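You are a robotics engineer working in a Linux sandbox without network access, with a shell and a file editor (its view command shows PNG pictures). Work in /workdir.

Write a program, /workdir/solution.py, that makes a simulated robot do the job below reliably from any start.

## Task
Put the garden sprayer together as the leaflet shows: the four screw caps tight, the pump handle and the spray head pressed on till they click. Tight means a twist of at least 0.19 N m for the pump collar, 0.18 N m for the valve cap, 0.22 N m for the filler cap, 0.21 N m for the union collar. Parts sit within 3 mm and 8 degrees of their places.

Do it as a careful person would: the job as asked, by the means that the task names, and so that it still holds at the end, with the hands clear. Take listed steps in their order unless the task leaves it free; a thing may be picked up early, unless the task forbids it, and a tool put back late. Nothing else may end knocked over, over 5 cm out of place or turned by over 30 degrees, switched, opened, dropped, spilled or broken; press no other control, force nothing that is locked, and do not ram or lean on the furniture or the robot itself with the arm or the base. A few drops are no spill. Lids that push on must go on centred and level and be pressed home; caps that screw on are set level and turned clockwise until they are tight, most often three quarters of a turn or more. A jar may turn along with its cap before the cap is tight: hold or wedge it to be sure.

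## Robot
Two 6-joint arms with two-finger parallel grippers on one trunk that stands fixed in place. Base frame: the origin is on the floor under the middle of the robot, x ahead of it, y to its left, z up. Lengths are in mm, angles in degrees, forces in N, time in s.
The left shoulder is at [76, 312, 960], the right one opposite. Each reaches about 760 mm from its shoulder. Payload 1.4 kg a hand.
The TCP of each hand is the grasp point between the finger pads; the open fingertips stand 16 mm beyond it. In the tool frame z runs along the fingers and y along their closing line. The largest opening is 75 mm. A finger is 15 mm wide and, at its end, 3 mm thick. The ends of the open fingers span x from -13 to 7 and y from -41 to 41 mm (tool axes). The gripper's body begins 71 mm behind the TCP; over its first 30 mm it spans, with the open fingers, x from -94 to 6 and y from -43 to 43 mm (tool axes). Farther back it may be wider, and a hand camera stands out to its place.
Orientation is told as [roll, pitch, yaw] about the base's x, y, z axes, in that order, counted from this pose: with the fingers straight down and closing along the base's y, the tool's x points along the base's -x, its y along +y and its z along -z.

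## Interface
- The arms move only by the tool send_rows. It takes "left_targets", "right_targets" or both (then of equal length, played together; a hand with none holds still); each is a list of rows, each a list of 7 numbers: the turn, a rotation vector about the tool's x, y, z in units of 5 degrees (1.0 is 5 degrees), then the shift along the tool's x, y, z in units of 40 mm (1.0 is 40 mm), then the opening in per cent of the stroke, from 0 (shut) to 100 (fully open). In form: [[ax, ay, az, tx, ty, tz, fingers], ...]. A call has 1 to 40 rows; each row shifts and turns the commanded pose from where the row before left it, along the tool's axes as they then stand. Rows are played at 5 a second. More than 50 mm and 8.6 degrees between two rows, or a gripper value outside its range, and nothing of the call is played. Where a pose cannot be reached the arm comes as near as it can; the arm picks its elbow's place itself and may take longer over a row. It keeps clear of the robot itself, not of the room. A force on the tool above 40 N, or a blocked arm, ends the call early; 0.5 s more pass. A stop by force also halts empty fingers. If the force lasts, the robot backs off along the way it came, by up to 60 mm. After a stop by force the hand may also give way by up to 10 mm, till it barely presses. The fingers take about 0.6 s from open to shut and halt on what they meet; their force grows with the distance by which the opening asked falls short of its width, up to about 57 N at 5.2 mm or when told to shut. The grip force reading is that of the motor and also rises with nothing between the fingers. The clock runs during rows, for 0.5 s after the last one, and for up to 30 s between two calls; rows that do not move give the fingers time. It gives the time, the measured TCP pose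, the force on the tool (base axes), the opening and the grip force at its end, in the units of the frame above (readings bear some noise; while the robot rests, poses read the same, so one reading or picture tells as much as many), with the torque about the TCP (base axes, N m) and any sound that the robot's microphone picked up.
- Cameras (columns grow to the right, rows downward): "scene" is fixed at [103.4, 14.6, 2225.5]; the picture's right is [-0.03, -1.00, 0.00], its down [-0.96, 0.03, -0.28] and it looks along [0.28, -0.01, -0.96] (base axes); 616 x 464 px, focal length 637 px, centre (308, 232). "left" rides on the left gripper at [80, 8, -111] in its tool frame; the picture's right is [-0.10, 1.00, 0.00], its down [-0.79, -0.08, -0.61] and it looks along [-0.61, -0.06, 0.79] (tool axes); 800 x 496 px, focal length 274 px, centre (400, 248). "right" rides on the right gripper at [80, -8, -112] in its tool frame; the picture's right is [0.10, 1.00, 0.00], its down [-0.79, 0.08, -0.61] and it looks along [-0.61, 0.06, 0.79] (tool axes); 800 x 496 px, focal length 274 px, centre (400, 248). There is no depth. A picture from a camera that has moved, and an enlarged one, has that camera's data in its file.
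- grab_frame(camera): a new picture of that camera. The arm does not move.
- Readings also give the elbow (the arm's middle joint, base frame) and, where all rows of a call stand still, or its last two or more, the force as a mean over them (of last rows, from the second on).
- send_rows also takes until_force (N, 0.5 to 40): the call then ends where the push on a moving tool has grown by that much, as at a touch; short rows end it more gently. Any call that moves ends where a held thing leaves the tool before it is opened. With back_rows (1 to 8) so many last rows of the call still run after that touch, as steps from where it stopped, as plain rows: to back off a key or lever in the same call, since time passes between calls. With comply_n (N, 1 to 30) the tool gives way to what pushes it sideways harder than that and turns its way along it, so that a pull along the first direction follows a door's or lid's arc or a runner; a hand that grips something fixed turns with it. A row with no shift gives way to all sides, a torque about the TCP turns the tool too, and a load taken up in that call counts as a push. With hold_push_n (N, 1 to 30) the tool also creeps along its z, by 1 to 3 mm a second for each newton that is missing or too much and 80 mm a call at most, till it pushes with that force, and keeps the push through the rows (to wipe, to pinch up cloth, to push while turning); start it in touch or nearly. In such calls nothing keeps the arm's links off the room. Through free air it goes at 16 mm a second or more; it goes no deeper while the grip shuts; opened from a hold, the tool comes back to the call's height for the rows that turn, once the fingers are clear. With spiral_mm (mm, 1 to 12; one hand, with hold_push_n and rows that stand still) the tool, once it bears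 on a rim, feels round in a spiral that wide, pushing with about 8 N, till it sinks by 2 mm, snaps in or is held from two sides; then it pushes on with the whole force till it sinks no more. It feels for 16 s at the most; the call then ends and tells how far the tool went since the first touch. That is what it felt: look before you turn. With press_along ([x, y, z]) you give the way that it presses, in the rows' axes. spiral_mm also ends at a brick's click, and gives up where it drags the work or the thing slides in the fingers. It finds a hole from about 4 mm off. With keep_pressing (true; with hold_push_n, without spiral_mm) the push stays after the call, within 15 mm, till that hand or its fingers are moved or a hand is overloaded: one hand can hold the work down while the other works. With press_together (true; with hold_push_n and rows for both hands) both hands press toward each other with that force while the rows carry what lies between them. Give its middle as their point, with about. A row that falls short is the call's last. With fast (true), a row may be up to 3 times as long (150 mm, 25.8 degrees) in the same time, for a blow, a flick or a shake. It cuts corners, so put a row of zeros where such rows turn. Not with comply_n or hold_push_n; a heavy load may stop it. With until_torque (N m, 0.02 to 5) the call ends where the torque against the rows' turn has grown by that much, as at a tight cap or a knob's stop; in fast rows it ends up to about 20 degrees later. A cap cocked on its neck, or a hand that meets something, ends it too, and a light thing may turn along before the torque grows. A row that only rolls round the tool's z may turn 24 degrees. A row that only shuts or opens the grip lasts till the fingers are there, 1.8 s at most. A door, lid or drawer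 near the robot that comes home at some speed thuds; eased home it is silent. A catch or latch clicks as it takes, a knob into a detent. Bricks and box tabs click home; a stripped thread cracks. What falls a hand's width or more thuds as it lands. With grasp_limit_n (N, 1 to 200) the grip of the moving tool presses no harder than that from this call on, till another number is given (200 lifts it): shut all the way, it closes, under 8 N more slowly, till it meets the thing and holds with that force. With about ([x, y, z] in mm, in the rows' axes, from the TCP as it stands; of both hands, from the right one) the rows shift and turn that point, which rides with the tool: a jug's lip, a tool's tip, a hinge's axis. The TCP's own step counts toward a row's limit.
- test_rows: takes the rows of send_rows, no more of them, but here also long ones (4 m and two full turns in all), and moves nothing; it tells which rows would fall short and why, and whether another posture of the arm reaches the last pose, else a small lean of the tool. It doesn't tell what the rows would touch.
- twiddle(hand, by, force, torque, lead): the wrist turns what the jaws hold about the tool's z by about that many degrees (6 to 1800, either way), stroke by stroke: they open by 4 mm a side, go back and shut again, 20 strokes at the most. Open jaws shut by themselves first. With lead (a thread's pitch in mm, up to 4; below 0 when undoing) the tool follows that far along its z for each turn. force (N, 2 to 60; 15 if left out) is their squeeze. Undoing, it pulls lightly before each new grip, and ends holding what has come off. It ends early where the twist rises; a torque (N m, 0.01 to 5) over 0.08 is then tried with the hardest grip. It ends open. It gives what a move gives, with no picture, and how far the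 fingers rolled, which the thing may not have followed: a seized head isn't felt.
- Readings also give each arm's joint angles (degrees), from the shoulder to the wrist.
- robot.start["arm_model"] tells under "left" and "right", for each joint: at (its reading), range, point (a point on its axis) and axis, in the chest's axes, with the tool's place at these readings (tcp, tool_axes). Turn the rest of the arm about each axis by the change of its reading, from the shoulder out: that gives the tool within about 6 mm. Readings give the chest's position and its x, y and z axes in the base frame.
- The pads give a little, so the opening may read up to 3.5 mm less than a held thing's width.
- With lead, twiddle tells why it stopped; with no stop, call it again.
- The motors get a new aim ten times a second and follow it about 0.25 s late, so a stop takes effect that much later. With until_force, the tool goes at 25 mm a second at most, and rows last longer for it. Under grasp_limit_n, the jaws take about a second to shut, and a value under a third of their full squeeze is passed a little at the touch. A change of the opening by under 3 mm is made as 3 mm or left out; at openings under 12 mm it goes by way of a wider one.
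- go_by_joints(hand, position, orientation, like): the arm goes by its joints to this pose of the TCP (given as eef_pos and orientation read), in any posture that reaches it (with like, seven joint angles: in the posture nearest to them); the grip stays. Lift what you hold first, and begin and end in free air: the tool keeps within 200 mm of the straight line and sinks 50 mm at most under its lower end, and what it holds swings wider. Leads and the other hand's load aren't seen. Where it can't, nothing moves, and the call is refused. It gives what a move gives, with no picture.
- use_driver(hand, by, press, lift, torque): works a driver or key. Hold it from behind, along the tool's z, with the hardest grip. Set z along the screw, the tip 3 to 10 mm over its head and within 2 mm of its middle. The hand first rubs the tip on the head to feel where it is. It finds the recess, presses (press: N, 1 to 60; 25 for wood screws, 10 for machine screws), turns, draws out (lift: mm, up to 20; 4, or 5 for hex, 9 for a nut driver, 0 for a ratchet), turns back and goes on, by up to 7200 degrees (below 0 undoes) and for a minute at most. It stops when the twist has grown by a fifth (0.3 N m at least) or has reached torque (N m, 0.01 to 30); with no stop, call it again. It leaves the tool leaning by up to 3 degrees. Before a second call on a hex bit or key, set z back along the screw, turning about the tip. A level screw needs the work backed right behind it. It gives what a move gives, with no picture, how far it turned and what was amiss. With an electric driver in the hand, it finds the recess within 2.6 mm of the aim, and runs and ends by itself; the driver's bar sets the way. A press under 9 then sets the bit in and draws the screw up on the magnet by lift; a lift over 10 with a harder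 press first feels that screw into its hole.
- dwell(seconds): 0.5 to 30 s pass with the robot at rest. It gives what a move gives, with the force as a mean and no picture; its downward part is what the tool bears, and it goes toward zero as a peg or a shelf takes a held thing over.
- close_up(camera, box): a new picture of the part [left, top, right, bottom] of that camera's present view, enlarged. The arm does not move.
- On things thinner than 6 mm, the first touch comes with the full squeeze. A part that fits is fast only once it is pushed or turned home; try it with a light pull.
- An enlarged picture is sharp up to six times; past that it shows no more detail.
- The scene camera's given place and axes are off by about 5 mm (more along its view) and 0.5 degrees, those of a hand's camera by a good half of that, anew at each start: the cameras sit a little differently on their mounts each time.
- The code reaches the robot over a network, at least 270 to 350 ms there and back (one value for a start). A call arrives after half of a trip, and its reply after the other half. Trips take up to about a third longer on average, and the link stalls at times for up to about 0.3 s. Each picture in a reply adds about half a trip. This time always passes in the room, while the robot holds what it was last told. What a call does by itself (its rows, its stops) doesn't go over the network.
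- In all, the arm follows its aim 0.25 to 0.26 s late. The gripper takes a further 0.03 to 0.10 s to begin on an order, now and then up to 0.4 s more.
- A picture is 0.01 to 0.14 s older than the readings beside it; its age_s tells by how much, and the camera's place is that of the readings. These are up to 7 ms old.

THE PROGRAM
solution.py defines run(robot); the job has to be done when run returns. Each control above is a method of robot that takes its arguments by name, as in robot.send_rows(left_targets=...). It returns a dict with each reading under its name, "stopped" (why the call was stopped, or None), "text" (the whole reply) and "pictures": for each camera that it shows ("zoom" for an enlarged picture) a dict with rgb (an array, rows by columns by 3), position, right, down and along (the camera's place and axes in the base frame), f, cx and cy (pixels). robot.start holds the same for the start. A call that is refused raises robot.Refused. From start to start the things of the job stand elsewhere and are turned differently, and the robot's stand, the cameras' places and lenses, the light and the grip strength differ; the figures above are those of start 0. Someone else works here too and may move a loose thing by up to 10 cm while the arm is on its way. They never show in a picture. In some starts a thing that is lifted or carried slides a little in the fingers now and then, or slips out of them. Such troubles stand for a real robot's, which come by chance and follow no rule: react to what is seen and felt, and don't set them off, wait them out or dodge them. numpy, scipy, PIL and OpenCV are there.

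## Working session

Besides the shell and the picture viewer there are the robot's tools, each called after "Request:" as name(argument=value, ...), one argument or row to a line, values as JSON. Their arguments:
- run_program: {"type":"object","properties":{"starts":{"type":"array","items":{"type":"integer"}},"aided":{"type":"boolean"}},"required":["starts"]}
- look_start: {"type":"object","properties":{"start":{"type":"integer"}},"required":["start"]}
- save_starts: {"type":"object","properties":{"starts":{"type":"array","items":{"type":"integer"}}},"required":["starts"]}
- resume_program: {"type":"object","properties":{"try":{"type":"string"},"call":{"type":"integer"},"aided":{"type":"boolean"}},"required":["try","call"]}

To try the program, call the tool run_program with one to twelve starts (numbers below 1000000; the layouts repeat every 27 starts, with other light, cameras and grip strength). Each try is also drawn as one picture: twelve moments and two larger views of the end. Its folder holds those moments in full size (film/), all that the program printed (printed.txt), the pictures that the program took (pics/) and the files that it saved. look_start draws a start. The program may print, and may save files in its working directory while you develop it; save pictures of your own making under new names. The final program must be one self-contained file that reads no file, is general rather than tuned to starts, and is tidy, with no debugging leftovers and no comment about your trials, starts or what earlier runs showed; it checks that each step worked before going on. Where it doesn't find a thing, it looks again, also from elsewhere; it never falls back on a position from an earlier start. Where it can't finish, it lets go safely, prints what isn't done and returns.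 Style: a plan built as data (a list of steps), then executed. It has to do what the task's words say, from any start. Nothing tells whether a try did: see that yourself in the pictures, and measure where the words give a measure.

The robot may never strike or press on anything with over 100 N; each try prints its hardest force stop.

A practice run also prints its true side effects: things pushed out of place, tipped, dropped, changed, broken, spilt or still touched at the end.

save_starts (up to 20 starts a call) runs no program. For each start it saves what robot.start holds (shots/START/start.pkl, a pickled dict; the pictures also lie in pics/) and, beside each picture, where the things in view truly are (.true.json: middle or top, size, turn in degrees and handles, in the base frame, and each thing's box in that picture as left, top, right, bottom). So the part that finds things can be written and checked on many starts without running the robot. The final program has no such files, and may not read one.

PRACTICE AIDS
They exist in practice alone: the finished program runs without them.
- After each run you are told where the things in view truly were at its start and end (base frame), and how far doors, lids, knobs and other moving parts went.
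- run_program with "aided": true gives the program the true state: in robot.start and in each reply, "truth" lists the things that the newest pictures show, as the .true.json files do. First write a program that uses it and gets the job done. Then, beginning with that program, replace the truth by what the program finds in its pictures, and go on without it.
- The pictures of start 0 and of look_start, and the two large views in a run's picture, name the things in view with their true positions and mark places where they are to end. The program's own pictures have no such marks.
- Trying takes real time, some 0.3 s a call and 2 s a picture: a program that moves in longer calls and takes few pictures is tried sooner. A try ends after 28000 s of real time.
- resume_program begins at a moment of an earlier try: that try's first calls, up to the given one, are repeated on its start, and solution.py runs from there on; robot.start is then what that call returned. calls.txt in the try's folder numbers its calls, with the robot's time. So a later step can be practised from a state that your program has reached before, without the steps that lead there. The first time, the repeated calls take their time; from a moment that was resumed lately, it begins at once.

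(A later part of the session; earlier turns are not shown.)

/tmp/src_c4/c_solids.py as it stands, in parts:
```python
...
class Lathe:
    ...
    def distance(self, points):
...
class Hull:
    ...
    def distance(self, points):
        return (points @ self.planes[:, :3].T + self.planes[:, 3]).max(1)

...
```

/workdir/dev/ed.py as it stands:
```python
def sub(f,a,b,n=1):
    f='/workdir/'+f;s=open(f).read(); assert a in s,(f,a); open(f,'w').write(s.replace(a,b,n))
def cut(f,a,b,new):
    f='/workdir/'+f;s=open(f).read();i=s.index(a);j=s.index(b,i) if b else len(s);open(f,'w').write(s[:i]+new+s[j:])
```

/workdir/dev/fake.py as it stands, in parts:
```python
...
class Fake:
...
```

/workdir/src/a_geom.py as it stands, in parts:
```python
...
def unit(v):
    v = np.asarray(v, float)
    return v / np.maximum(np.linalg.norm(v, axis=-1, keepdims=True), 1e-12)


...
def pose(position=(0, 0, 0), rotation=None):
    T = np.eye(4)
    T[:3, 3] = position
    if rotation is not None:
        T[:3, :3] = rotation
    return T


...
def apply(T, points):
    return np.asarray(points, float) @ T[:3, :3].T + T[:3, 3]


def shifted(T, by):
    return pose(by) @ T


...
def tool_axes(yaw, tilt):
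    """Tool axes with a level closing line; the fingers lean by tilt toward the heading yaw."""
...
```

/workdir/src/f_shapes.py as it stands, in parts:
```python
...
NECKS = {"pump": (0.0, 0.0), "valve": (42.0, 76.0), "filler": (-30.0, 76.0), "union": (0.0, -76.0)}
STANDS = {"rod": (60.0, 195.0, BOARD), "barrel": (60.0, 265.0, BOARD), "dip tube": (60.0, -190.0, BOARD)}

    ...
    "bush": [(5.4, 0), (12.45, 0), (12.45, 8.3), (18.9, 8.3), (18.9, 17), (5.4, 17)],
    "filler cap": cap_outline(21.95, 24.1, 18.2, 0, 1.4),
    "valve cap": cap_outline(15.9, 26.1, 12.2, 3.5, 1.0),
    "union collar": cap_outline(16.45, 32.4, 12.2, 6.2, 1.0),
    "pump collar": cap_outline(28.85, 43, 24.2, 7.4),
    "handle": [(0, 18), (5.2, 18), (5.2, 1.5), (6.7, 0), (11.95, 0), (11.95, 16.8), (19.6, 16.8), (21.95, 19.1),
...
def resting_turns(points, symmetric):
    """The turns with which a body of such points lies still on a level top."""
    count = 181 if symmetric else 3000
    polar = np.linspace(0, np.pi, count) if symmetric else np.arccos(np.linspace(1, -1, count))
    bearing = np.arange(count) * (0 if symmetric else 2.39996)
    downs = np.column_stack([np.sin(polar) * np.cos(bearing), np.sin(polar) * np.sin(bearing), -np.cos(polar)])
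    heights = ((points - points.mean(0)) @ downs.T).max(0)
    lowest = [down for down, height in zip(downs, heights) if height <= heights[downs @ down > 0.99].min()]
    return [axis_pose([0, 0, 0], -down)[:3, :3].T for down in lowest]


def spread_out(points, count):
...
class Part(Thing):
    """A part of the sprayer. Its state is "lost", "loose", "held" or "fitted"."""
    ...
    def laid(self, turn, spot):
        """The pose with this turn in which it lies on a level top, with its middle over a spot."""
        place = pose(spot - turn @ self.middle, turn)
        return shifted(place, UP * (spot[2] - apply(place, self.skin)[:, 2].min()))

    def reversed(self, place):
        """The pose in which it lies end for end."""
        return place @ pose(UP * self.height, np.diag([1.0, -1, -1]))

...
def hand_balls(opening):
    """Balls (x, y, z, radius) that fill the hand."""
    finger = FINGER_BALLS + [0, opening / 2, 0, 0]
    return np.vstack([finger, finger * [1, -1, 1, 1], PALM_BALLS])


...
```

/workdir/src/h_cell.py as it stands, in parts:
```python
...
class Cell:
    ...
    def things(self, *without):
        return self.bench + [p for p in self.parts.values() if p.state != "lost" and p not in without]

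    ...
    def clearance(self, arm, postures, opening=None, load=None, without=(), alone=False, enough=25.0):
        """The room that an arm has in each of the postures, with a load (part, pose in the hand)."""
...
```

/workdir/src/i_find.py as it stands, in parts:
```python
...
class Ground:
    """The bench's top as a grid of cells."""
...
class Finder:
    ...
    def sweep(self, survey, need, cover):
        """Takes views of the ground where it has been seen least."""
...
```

```bash
cd /workdir; cp -r src /tmp/src_c5; cat > src/j_grasp.py <<'E'
from i_find import *
from functools import cached_property, lru_cache

# --------------------------------------------------------------------------------------
# Choosing grasps
# --------------------------------------------------------------------------------------

# The cylinders by which a part may be held: radius, lower and upper end.
GRIPS = {
    "sieve": [(17.1, 34.3, 43), (13.1, 2, 34)], "seal": [(20.3, 0, 12)], "pin": [(3, 6, 47)],
    "dip tube": [(11, 86.8, 99), (5, 20, 84)], "spring": [(6.2, 0, 19.7)],
    "barrel": [(22.9, 84.2, 92.8), (16.2, 2.2, 84)], "riser": [(5.5, 14, 61)], "rod": [(4.9, 95, 139), (4.9, 12, 95)],
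    "bush": [(18.9, 8.3, 17)], "filler cap": [(21.95, 0, 22.7)], "valve cap": [(15.9, 0, 25)],
    "union collar": [(16.45, 0, 31.4)], "pump collar": [(28.85, 0, 41.8)], "handle": [(21.95, 19.1, 26.1)],
    "head": [(13, 0, 39)],
}
NOZZLE_GRIP = (6.05, 15, 50)
TILTS = (-90, -75, -60, -45, -30, -15, 0, 10, 20, 28, 35, 42, 50, 60, 70, 80, 90)
YAWS = np.arange(0, 360, 10.0)


def spun(degrees):
    """Turns about z, as an array of poses."""
    poses = np.tile(np.eye(4), (np.size(degrees), 1, 1))
    poses[:, :3, :3] = rot(np.outer(np.radians(degrees), UP))
    return poses


def pose_shifts(shifts):
    """What must be added to poses to shift them."""
    added = np.zeros(np.shape(shifts)[:-1] + (4, 4))
    added[..., :3, 3] = shifts
    return added


def placed_balls(balls, tools):
    """The centres of balls that ride on each of the tools."""
    return balls[:, :3] @ np.swapaxes(tools[:, :3, :3], 1, 2) + tools[:, None, :3, 3]


class Grasp:
    """Poses of the tool on a part that differ only by their turn round the cylinder that is held."""

    def __init__(self, part, zone, cylinder, tilt, height, depth):
        radius, low, high = cylinder
        axes = tool_axes(0, tilt)
        self.part, self.zone, self.first = part, zone, pose(UP * height - depth * axes[:, 2], axes)
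        self.width, self.point = 2 * radius, apply(zone, UP * height)
        self.from_above = zone[2, 2] > 0.9 and -15 <= tilt <= 42
        line = np.arange(low, high, 0.5) - height
        x, z = line * axes[2, 0], depth + line * axes[2, 2]
        pad = (z < 15) & (z > -12) & (x < 7) & (x > np.minimum(z - 21, -6))
        self.touch = 0.5 * pad.sum()
        self.cost = 6 / max(min(self.touch, 16), 0.1) + abs(tilt - 28) / 100 + (depth - 8) / 20
        self.label = (zone[2, 2].round(), radius, tilt, round(height, 1), depth, self.touch)  #D

    @cached_property
    def tools(self):
        return self.zone @ spun(YAWS) @ self.first

    @cached_property
    def fits(self):
        """For each turn, whether the shut hand meets nothing else of the part."""
        balls = hand_balls(self.width)
        centres = placed_balls(balls, self.tools[:1] if self.part.round else self.tools)
        rooms = self.part.distance(apply(self.part.pose, centres.reshape(-1, 3)), np.tile(balls[:, 3], len(centres)))
        return np.resize((rooms.reshape(len(centres), -1) - balls[:, 3]).min(1) > -0.5, len(YAWS))


@lru_cache(maxsize=None)
def grasps_of(part):
    zones = [(np.eye(4), cylinder) for cylinder in GRIPS[part.name]] + [(NOZZLE_PLACE, NOZZLE_GRIP)] * (not part.round)
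    if not part.reversible:
        zones += [(zone @ pose(UP * (low + high), np.diag([1.0, -1, -1])), (radius, low, high))
                  for zone, (radius, low, high) in zones]
    grasps = []
    for zone, (radius, low, high) in zones:
        heights = high + np.array([5, 3.5, 2, 0, -2, -4, -7, -11, -16, -24, -32])
        grasps += [Grasp(part, zone, (radius, low, high), tilt, height, depth) for tilt in TILTS
                   for height in heights[heights > low + 2]
                   for depth in ((8, 11, 13.5, 16) if abs(tilt) >= 45 and radius < 14 else (8,))]
    return sorted((grasp for grasp in grasps if grasp.touch >= 4.5), key=lambda grasp: grasp.cost)


# How an arm takes a part or leaves it: the way back leads to free air, and the hand has room to
# turn clockwise by the sweep.
Stop = namedtuple("Stop", "cost arm site tool opening back sweep")


def cheapest(stops):
    return min(filter(None, stops), key=lambda stop: stop.cost, default=None)


class Site:
    """A pose in which a part rests, and from which it can be lifted straight up by the rise."""

    def __init__(self, cell, part, place, rise, cost=0.0):
        self.cell, self.part, self.place, self.rise, self.cost, self.known = cell, part, place, rise, cost, {}

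    def stops(self, arm, grasp):
        """The Stop, or None, for each turn of a grasp."""
        if (arm, grasp) not in self.known:
            before, self.part.pose = self.part.pose, self.place
            self.known[arm, grasp] = self.find_stops(arm, grasp)
            self.part.pose = before
        return self.known[arm, grasp]

    def room(self, arm, tools, shift, opening, without=()):
        postures, slack = arm.postures(tools + pose_shifts(shift))
        return np.where(slack > 3, self.cell.clearance(arm, postures, opening, None, without, True, 14.0), -1)

    def find_stops(self, arm, grasp):
        tools, stops, balls = self.place @ grasp.tools, [None] * len(YAWS), hand_balls(grasp.width)
        centres = placed_balls(balls, tools)
        floor = np.where((centres[..., 0] > BOARD_X[0]) & (np.abs(centres[..., 1]) < BOARD_Y[1]), BOARD, TABLE)
        left = (tools[:, 2, 2] < 0.3) & ((centres[..., 2] - balls[:, 3] - floor).min(1) > 1)
        if not left.any():
            return stops
        postures, slack = arm.postures(tools)
        slack = np.minimum(slack, arm.postures(shifted(tools, UP * self.rise))[1])
        left &= slack > 7
        rooms, own = np.zeros(len(tools)), [self.part]
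        if left.any():
            rooms[left] = self.room(arm, tools[left], np.zeros(3), grasp.width, own)
        if (rooms > 1).any():
            rooms *= grasp.fits
        for play in (6.0, 3.5):
            opening, near = min(grasp.width + 2 * play, STROKE), rooms * [stop is None for stop in stops]
            for share, without in ((0, ()), (0.4, own), (1, own)):
                left = near > 1
                if left.any():
                    near[left] = np.minimum(near[left], self.room(arm, tools[left], UP * self.rise * share, opening, without))
            for lift in (0.6, 0.0, 10.0):
                backs, least = 45 * unit(lift * UP - tools[:, :3, 2]), near * [stop is None for stop in stops]
                for share in (0.12, 0.3, 0.5, 0.75, 1):
                    left, far = least > 1, np.zeros(len(tools))
                    if left.any():
                        far[left] = self.room(arm, tools[left], backs[left] * share, opening)
                    least = np.minimum(least, far)
                for i in np.nonzero((least > 1) & (far > 3))[0]:
                    cost = (0.8 / min(least[i], 4) + 3 / min(slack[i], 25) + 1 / min(far[i], 12) + 0.6 / play
                            + max(75 - postures[i, 2], 0) / 70 + abs(postures[i, 4]) / 300 + abs(postures[i, 5]) / 600)
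                    stops[i] = Stop(cost + self.cost, arm, self, tools[i], opening, backs[i], 0.0)
        return stops


def strokes(stops):
    """Stops from which the hand can go on clockwise through the stops of the next turns."""
    for first, stop in enumerate(stops):
        run = []
        while len(run) < 13 and stops[first - len(run)]:
            run.append(stops[first - len(run)])
            if len(run) > 3:
                cost = np.mean([s.cost for s in run]) / 2 + max(s.cost for s in run) / 2 + 4 / (len(run) - 1)
                yield stop._replace(cost=cost, opening=min(s.opening for s in run), sweep=YAWS[len(run) - 1])


class Planner:
    """Its plans are a grasp and a stop at each of some sites."""

    LEAST_COST = 0.55

    def __init__(self, cell, ground):
        self.cell, self.ground = cell, ground

    def best(self, part, routes, from_above=False, stroking=False):
        """The best plan that leads through the sites of one of the routes, or None."""
        best = np.inf, None
        for grasp in grasps_of(part):
            for arm, sites in ((arm, sites) for sites in routes for arm in self.cell.arms):
                if (grasp.cost + sum(self.LEAST_COST + site.cost for site in sites) > best[0]
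                        or from_above and not grasp.from_above or not all(any(s.stops(arm, grasp)) for s in sites)):
                    continue
                stops = [site.stops(arm, grasp) for site in sites]
                stops = [strokes(stops[0])] if stroking else stops
                for choice in [list(map(cheapest, stops))] if part.round else zip(*stops):
                    cost = grasp.cost + sum(stop.cost for stop in choice) if all(choice) else np.inf
                    if cost < best[0]:
                        best = cost, (grasp, *choice)
        return best[1]

    def starts(self, part):
        """The sites that stand for a loose part's pose."""
        for rise in (28, 45, 60, 80, 105):
            skin = apply(part.pose, part.skin) + UP * (rise - 10)
            if all(thing.distance(skin, 3.0).min() > 2 for thing in self.cell.things(part)):
                break
        places = [part.pose] + [part.reversed(part.pose)] * part.reversible
        return [Site(self.cell, part, place, rise) for place in places]

    def rests(self, part):
        """Sites at which a part can be laid down, at the most open spots of the board."""
        points = self.ground.points[::7]
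        x, y, z = points.T
        points = points[(z == BOARD) & (x > BOARD_X[0] + 50) & (x < -40) & (np.abs(y) < BOARD_Y[1] - 50)]
        rooms = np.min([thing.distance(points + 9 * UP, 90.0) for thing in self.cell.things(part)
                        if thing.name not in ("board", "table")], axis=0)
        spots = [points[np.argmax(rooms * (side * points[:, 1] > 60))] for side in (1, -1)]
        sites = []
        for rest in sorted(part.rests, key=lambda turn: -turn[2, 2]):
            headings = YAWS[:1] if part.round and abs(rest[2, 2]) > 0.99 else YAWS[::3]
            sites += [Site(self.cell, part, part.laid(turn[:3, :3] @ rest, spot), 28)
                      for spot in spots for turn in spun(headings)]
        return [site for site in sites if all(
            thing.distance(apply(site.place, part.outposts) + 4 * UP, 3.0).min() > 2 for thing in self.cell.things(part))]

    def staging(self, part, starts, goals):
        """A plan that lays a part down so that it can be taken to a goal or, failing that, otherwise."""
        stray = []
        for rest in self.rests(part):
            plan = self.best(part, [(start, rest) for start in starts])
            if plan and self.best(part, [(goal, rest) for goal in goals]):
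                return plan
            stray += [plan] * bool(plan)
        return stray[self.cell.random.integers(len(stray))] if stray else None
E
cat > dev/p1.py <<'E'
import sys,pickle,time,os,json;sys.path.insert(0,'/workdir/src');sys.path.insert(0,'/workdir/dev')
from j_grasp import *
from fake import Fake
NAME={'sieve':'filler sieve','seal':'neck seal','pin':'valve pin','spring':'valve spring','barrel':'pump barrel','riser':'brass riser','rod':'piston rod','bush':'guide bush','handle':'pump handle','head':'spray head'}
G=[('sieve','filler',818.8,818.8,853),('seal','pump',852,852,855),('pin','valve',840.2,843,855),('dip tube','union',769.3,769.3,855),('spring','valve',846.2,857,888.2),('barrel','pump',780.3,780.3,864),('riser','union',858.4,858.4,868.4),('rod','pump',784.3,784.3,873),('bush','pump',865.1,865.1,924.3),('filler cap','filler',842.4,851.2,861.8),('valve cap','valve',844.3,853,888.2),('union collar','union',843.8,853,920.7),('pump collar','pump',844,853,924.3),('head','union',900.7,903,920.7),('handle','pump',907,909,924.3)]
def cell(s):
    r=Fake(s);c=Cell(r);c.wary=False;tr={t['name']:t for t in r.start['truth']};tank=(np.array(tr['piston rod']['centre'])-[60,195,0])*[1,1,0]
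    return c,tr,tank
if __name__=='__main__':
    c,tr,tank=cell(1);print(tr['spray head']);print(tr['valve pin'])
    for n,p in c.parts.items(): print(n,len(grasps_of(p)),[round(np.degrees(np.arccos(r[2,2]))) for r in p.rests])
E
cd /tmp; python /workdir/dev/p1.py
```

```text
{'name': 'spray head', 'centre': [404.0, -268.0, 773.0], 'size': [77.0, 26.0, 42.0], 'yaw': 92.0, 'tilt': 90, 'foot_top_z': [757.0, 789.0], 'box': [501, 212, 553, 243]}
{'name': 'valve pin', 'centre': [396.0, 27.0, 786.0], 'size': [15.0, 15.0, 48.0], 'yaw': 38.0, 'tilt': 0, 'foot_top_z': [762.0, 810.0], 'box': [703, 231, 737, 256]}
sieve 762 [0, 83, 180]
seal 97 [0, 90, 180]
pin 678 [0, 96, 180]
dip tube 1048 [86, 180]
spring 265 [0, 90, 180]
barrel 502 [0, 85, 180]
riser 678 [0, 96, 180]
rod 1356 [0, 93]
bush 164 [0, 90, 180]
filler cap 266 [0, 90, 180]
valve cap 262 [0, 90, 180]
union collar 300 [0, 90, 180]
pump collar 334 [0, 90, 180]
handle 160 [0, 62, 180]
head 1356 [24, 34, 35, 90, 94, 151, 174]
```

```bash
cd /workdir; cat > dev/p2.py <<'E'
from p1 import *
os.chdir('/tmp')
def trial(s,k,rest,rng):
    c,tr,tank=cell.cache[s];name,neck,seat,rel,above=G[k];gr=trial.gr
    for j,(n,nk,z,_,_) in enumerate(G):
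        p=c.parts[n]
        if j<k: p.state='fitted';p.pose=pose([*NECKS[nk],z],rot(-UP*np.pi/2))
        else:
            t=tr[NAME.get(n,n)];p.state='loose';ce=np.array(t['centre'])-tank
            p.pose=p.laid(np.eye(3) if n!='head' else p.rests[3],np.array([ce[0],ce[1],762 if abs(ce[1])<320 and ce[0]>-214 else 750]))
    p=c.parts[name]
    while True:
        spot=np.array([rng.uniform(-215,80),rng.uniform(-360,360),0]);lv=gr.points[gr.near(spot,p.size+2),2]
        if np.ptp(lv)>0 or lv[0]>770: continue
        spot[2]=lv[0];p.pose=p.laid(rot(UP*rng.uniform(0,7))@rest,spot)
        if all(t.distance(apply(p.pose,p.skin)+UP*3,30.).min()>12 for t in c.things(p) if t.name not in('board','table')): break
    P=Planner(c,gr);t0=time.time();st=P.starts(p)
    goals=[Site(c,p,pose([*NECKS[neck],rel],rot(UP*np.radians(-90+a))),above-rel+17,abs(a)/300) for a in([0] if p.round else(0,30,-30,60,-60,90,-90,120,-120,150,-150,180))]
    plan=P.best(p,[(s_,g) for g in goals for s_ in st]);how='D'
    if not plan:
        plan=P.staging(p,st,goals);how='none' if not plan else 'S' if P.best(p,[(g,plan[2].site) for g in goals]) else 'stray'
    return how+('' if how=='D' else '@%d,%d'%tuple(spot[:2]))+'/%.0f'%(time.time()-t0)
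cell.cache={s:cell(s) for s in(1,2)};trial.gr=Ground(cell.cache[1][0].bench)
for name in sys.argv[1].split(','):
    k=[g[0] for g in G].index(name);rng=np.random.default_rng(k)
    for rest in Part(name).rests:
        a=round(np.degrees(np.arccos(rest[2,2])))
        if (a==180 and name in('seal','spring','pin','riser','dip tube')) or (name=='head' and a in(34,35,174)): continue
        print(name,a,' '.join(trial(1+i%2,k,rest,rng) for i in range(int(sys.argv[2]) if a>5 else 3)),flush=True)
E
cd dev; export OMP_NUM_THREADS=1 OPENBLAS_NUM_THREADS=1; (timeout 560 python p2.py "head,pin,spring,riser,handle" 5 > /tmp/o1 & timeout 560 python p2.py "barrel,valve cap,rod,dip tube,sieve,seal" 5 > /tmp/o2; wait); cat /tmp/o1 /tmp/o2
```

```text
head 24 D/12 D/8 D/10 D/10 D/1
head 90 D/9 D/10 D/3 D/12 D/6
head 94 D/19 D/10 D/20 D/22 D/16
barrel 0 D/1 D/2 D/2
barrel 85 D/2 D/5 D/2 D/3 D/2
barrel 180 S@-93,206/12 S@-83,-161/9 S@-146,237/14 S@-139,-32/10 S@-126,-265/10
valve cap 0 D/1 D/2 D/2
valve cap 90 D/2 D/1 D/2 D/2 D/2
valve cap 180 S@-110,-290/5 S@-211,-345/6 S@-83,-256/5 S@-102,-103/4 S@-131,-31/6
rod 0 D/4 D/4 D/3
rod 93 D/6 S@-91,228/16 S@-75,219/20 D/5 D/3
dip tube 86 D/3 S@-128,267/13 D/5 S@-154,252/16 D/8
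sieve 0 D/2 D/3 D/5
sieve 83 D/4 D/2 S@-58,205/10 S@70,-349/4 D/4
sieve 180 S@-22,-162/10 S@-4,-239/7 S@-46,-355/10 S@4,-232/8 S@-68,-242/11
seal 0 D/2 D/1 D/2
seal 90 D/2 S@-62,-276/1 D/2 S@-134,-354/1 D/2
```

```bash
cd /workdir/dev; python - <<'E'
from ed import *
sub('src/j_grasp.py','''        for rest in sorted(part.rests, key=lambda turn: -turn[2, 2]):
''','''        for rest in sorted(part.rests, key=lambda turn: (turn[2, 2] < 0.99, np.ptp(part.skin @ turn[2])))[:2]:
''')
E
export OMP_NUM_THREADS=1 OPENBLAS_NUM_THREADS=1; (timeout 570 python p2.py "pin,spring,riser,handle" 5 > /tmp/o1 & timeout 570 python p2.py "bush,filler cap,union collar,pump collar" 4 > /tmp/o2; wait); cat /tmp/o1 /tmp/o2
```

```text
pin 0 D/3 D/4 D/1
pin 96 D/1 D/1 S@-40,191/10 D/1 D/1
spring 0 D/1 D/2 D/1
spring 90 D/1 S@-158,-28/5 D/1 D/1 D/1
riser 0 D/0 D/1 D/0
riser 96 D/2 D/1 D/1 D/1 D/1
handle 0 D/2 D/1 D/2
handle 62 D/0 D/2 D/1 D/1 D/1
handle 180 stray@-172,283/6 stray@59,-356/2 stray@-147,-133/5 stray@-98,159/3 stray@-110,206/5
bush 0 D/2 D/2 D/3
bush 90 D/1 none@-82,-161/1 D/1 D/1
bush 180 stray@-114,-237/2 stray@-139,-36/2 stray@-86,281/3 stray@-128,-288/2
filler cap 0 D/1 D/1 D/1
filler cap 90 D/1 D/2 D/2 D/1
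filler cap 180 stray@-2,-349/11 stray@-62,-349/7 stray@-3,355/10 stray@-172,-93/7
union collar 0 D/0 D/1 D/0
union collar 90 D/1 D/1 D/1 D/1
union collar 180 stray@-86,-133/10 stray@-95,-183/6 stray@-172,-40/13 stray@-166,359/7
pump collar 0 D/0 D/1 D/1
pump collar 90 D/0 D/2 D/1 D/1
pump collar 180 stray@-9,279/11 stray@-57,198/7 stray@-71,254/11 stray@-170,-65/8
```

```bash
cd /workdir/dev; python - <<'E'
from ed import *
sub('src/j_grasp.py','''        for rest in sorted(part.rests, key=lambda turn: (turn[2, 2] < 0.99, np.ptp(part.skin @ turn[2])))[:2]:
''','''        for rest in [turn for turn in part.rests if -0.2 < turn[2, 2] < 0.5 or turn[2, 2] > 0.99]:
''')
sub('src/f_shapes.py','''    lowest = [down for down, height in zip(downs, heights) if height <= heights[downs @ down > 0.99].min()]
''','''    lowest = [down for down, height in zip(downs, heights) if height <= heights[downs @ down > 0.99].min()]
    if all(abs(down[2]) > 0.2 for down in lowest):
        lowest.append(np.array([1.0, 0, 0]))
''')
sub('dev/p2.py',"        if (a==180 and","        if len(sys.argv)>3 and a!=int(sys.argv[3]): continue\n        if (a==180 and")
E
export OMP_NUM_THREADS=1 OPENBLAS_NUM_THREADS=1; (timeout 570 python p2.py "handle,bush" 6 180 > /tmp/o1 & timeout 570 python p2.py "filler cap,union collar,pump collar" 4 180 > /tmp/o2; wait); cat /tmp/o1 /tmp/o2;  python p2.py "handle" 6 90
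```

```text
handle 180 S@-7,259/2 S@-53,188/2 S@-24,169/2 S@-126,-26/2 S@-169,267/3 S@-113,183/3
bush 180 S@-118,350/2 S@-105,-282/1 S@-157,225/2 S@-82,-161/1 S@-7,-185/2 S@-151,-251/1
filler cap 180 S@-37,199/6 S@-195,-355/7 S@3,-158/7 none@76,350/1
union collar 180 S@-177,0/10 S@-133,-260/7 S@-177,-23/9 S@-190,285/8
pump collar 180 S@38,-357/7 S@-138,-224/8 S@-150,210/10 S@-175,189/10
handle 90 D/1 S@-53,188/2 D/1 D/1 D/0 D/1
```

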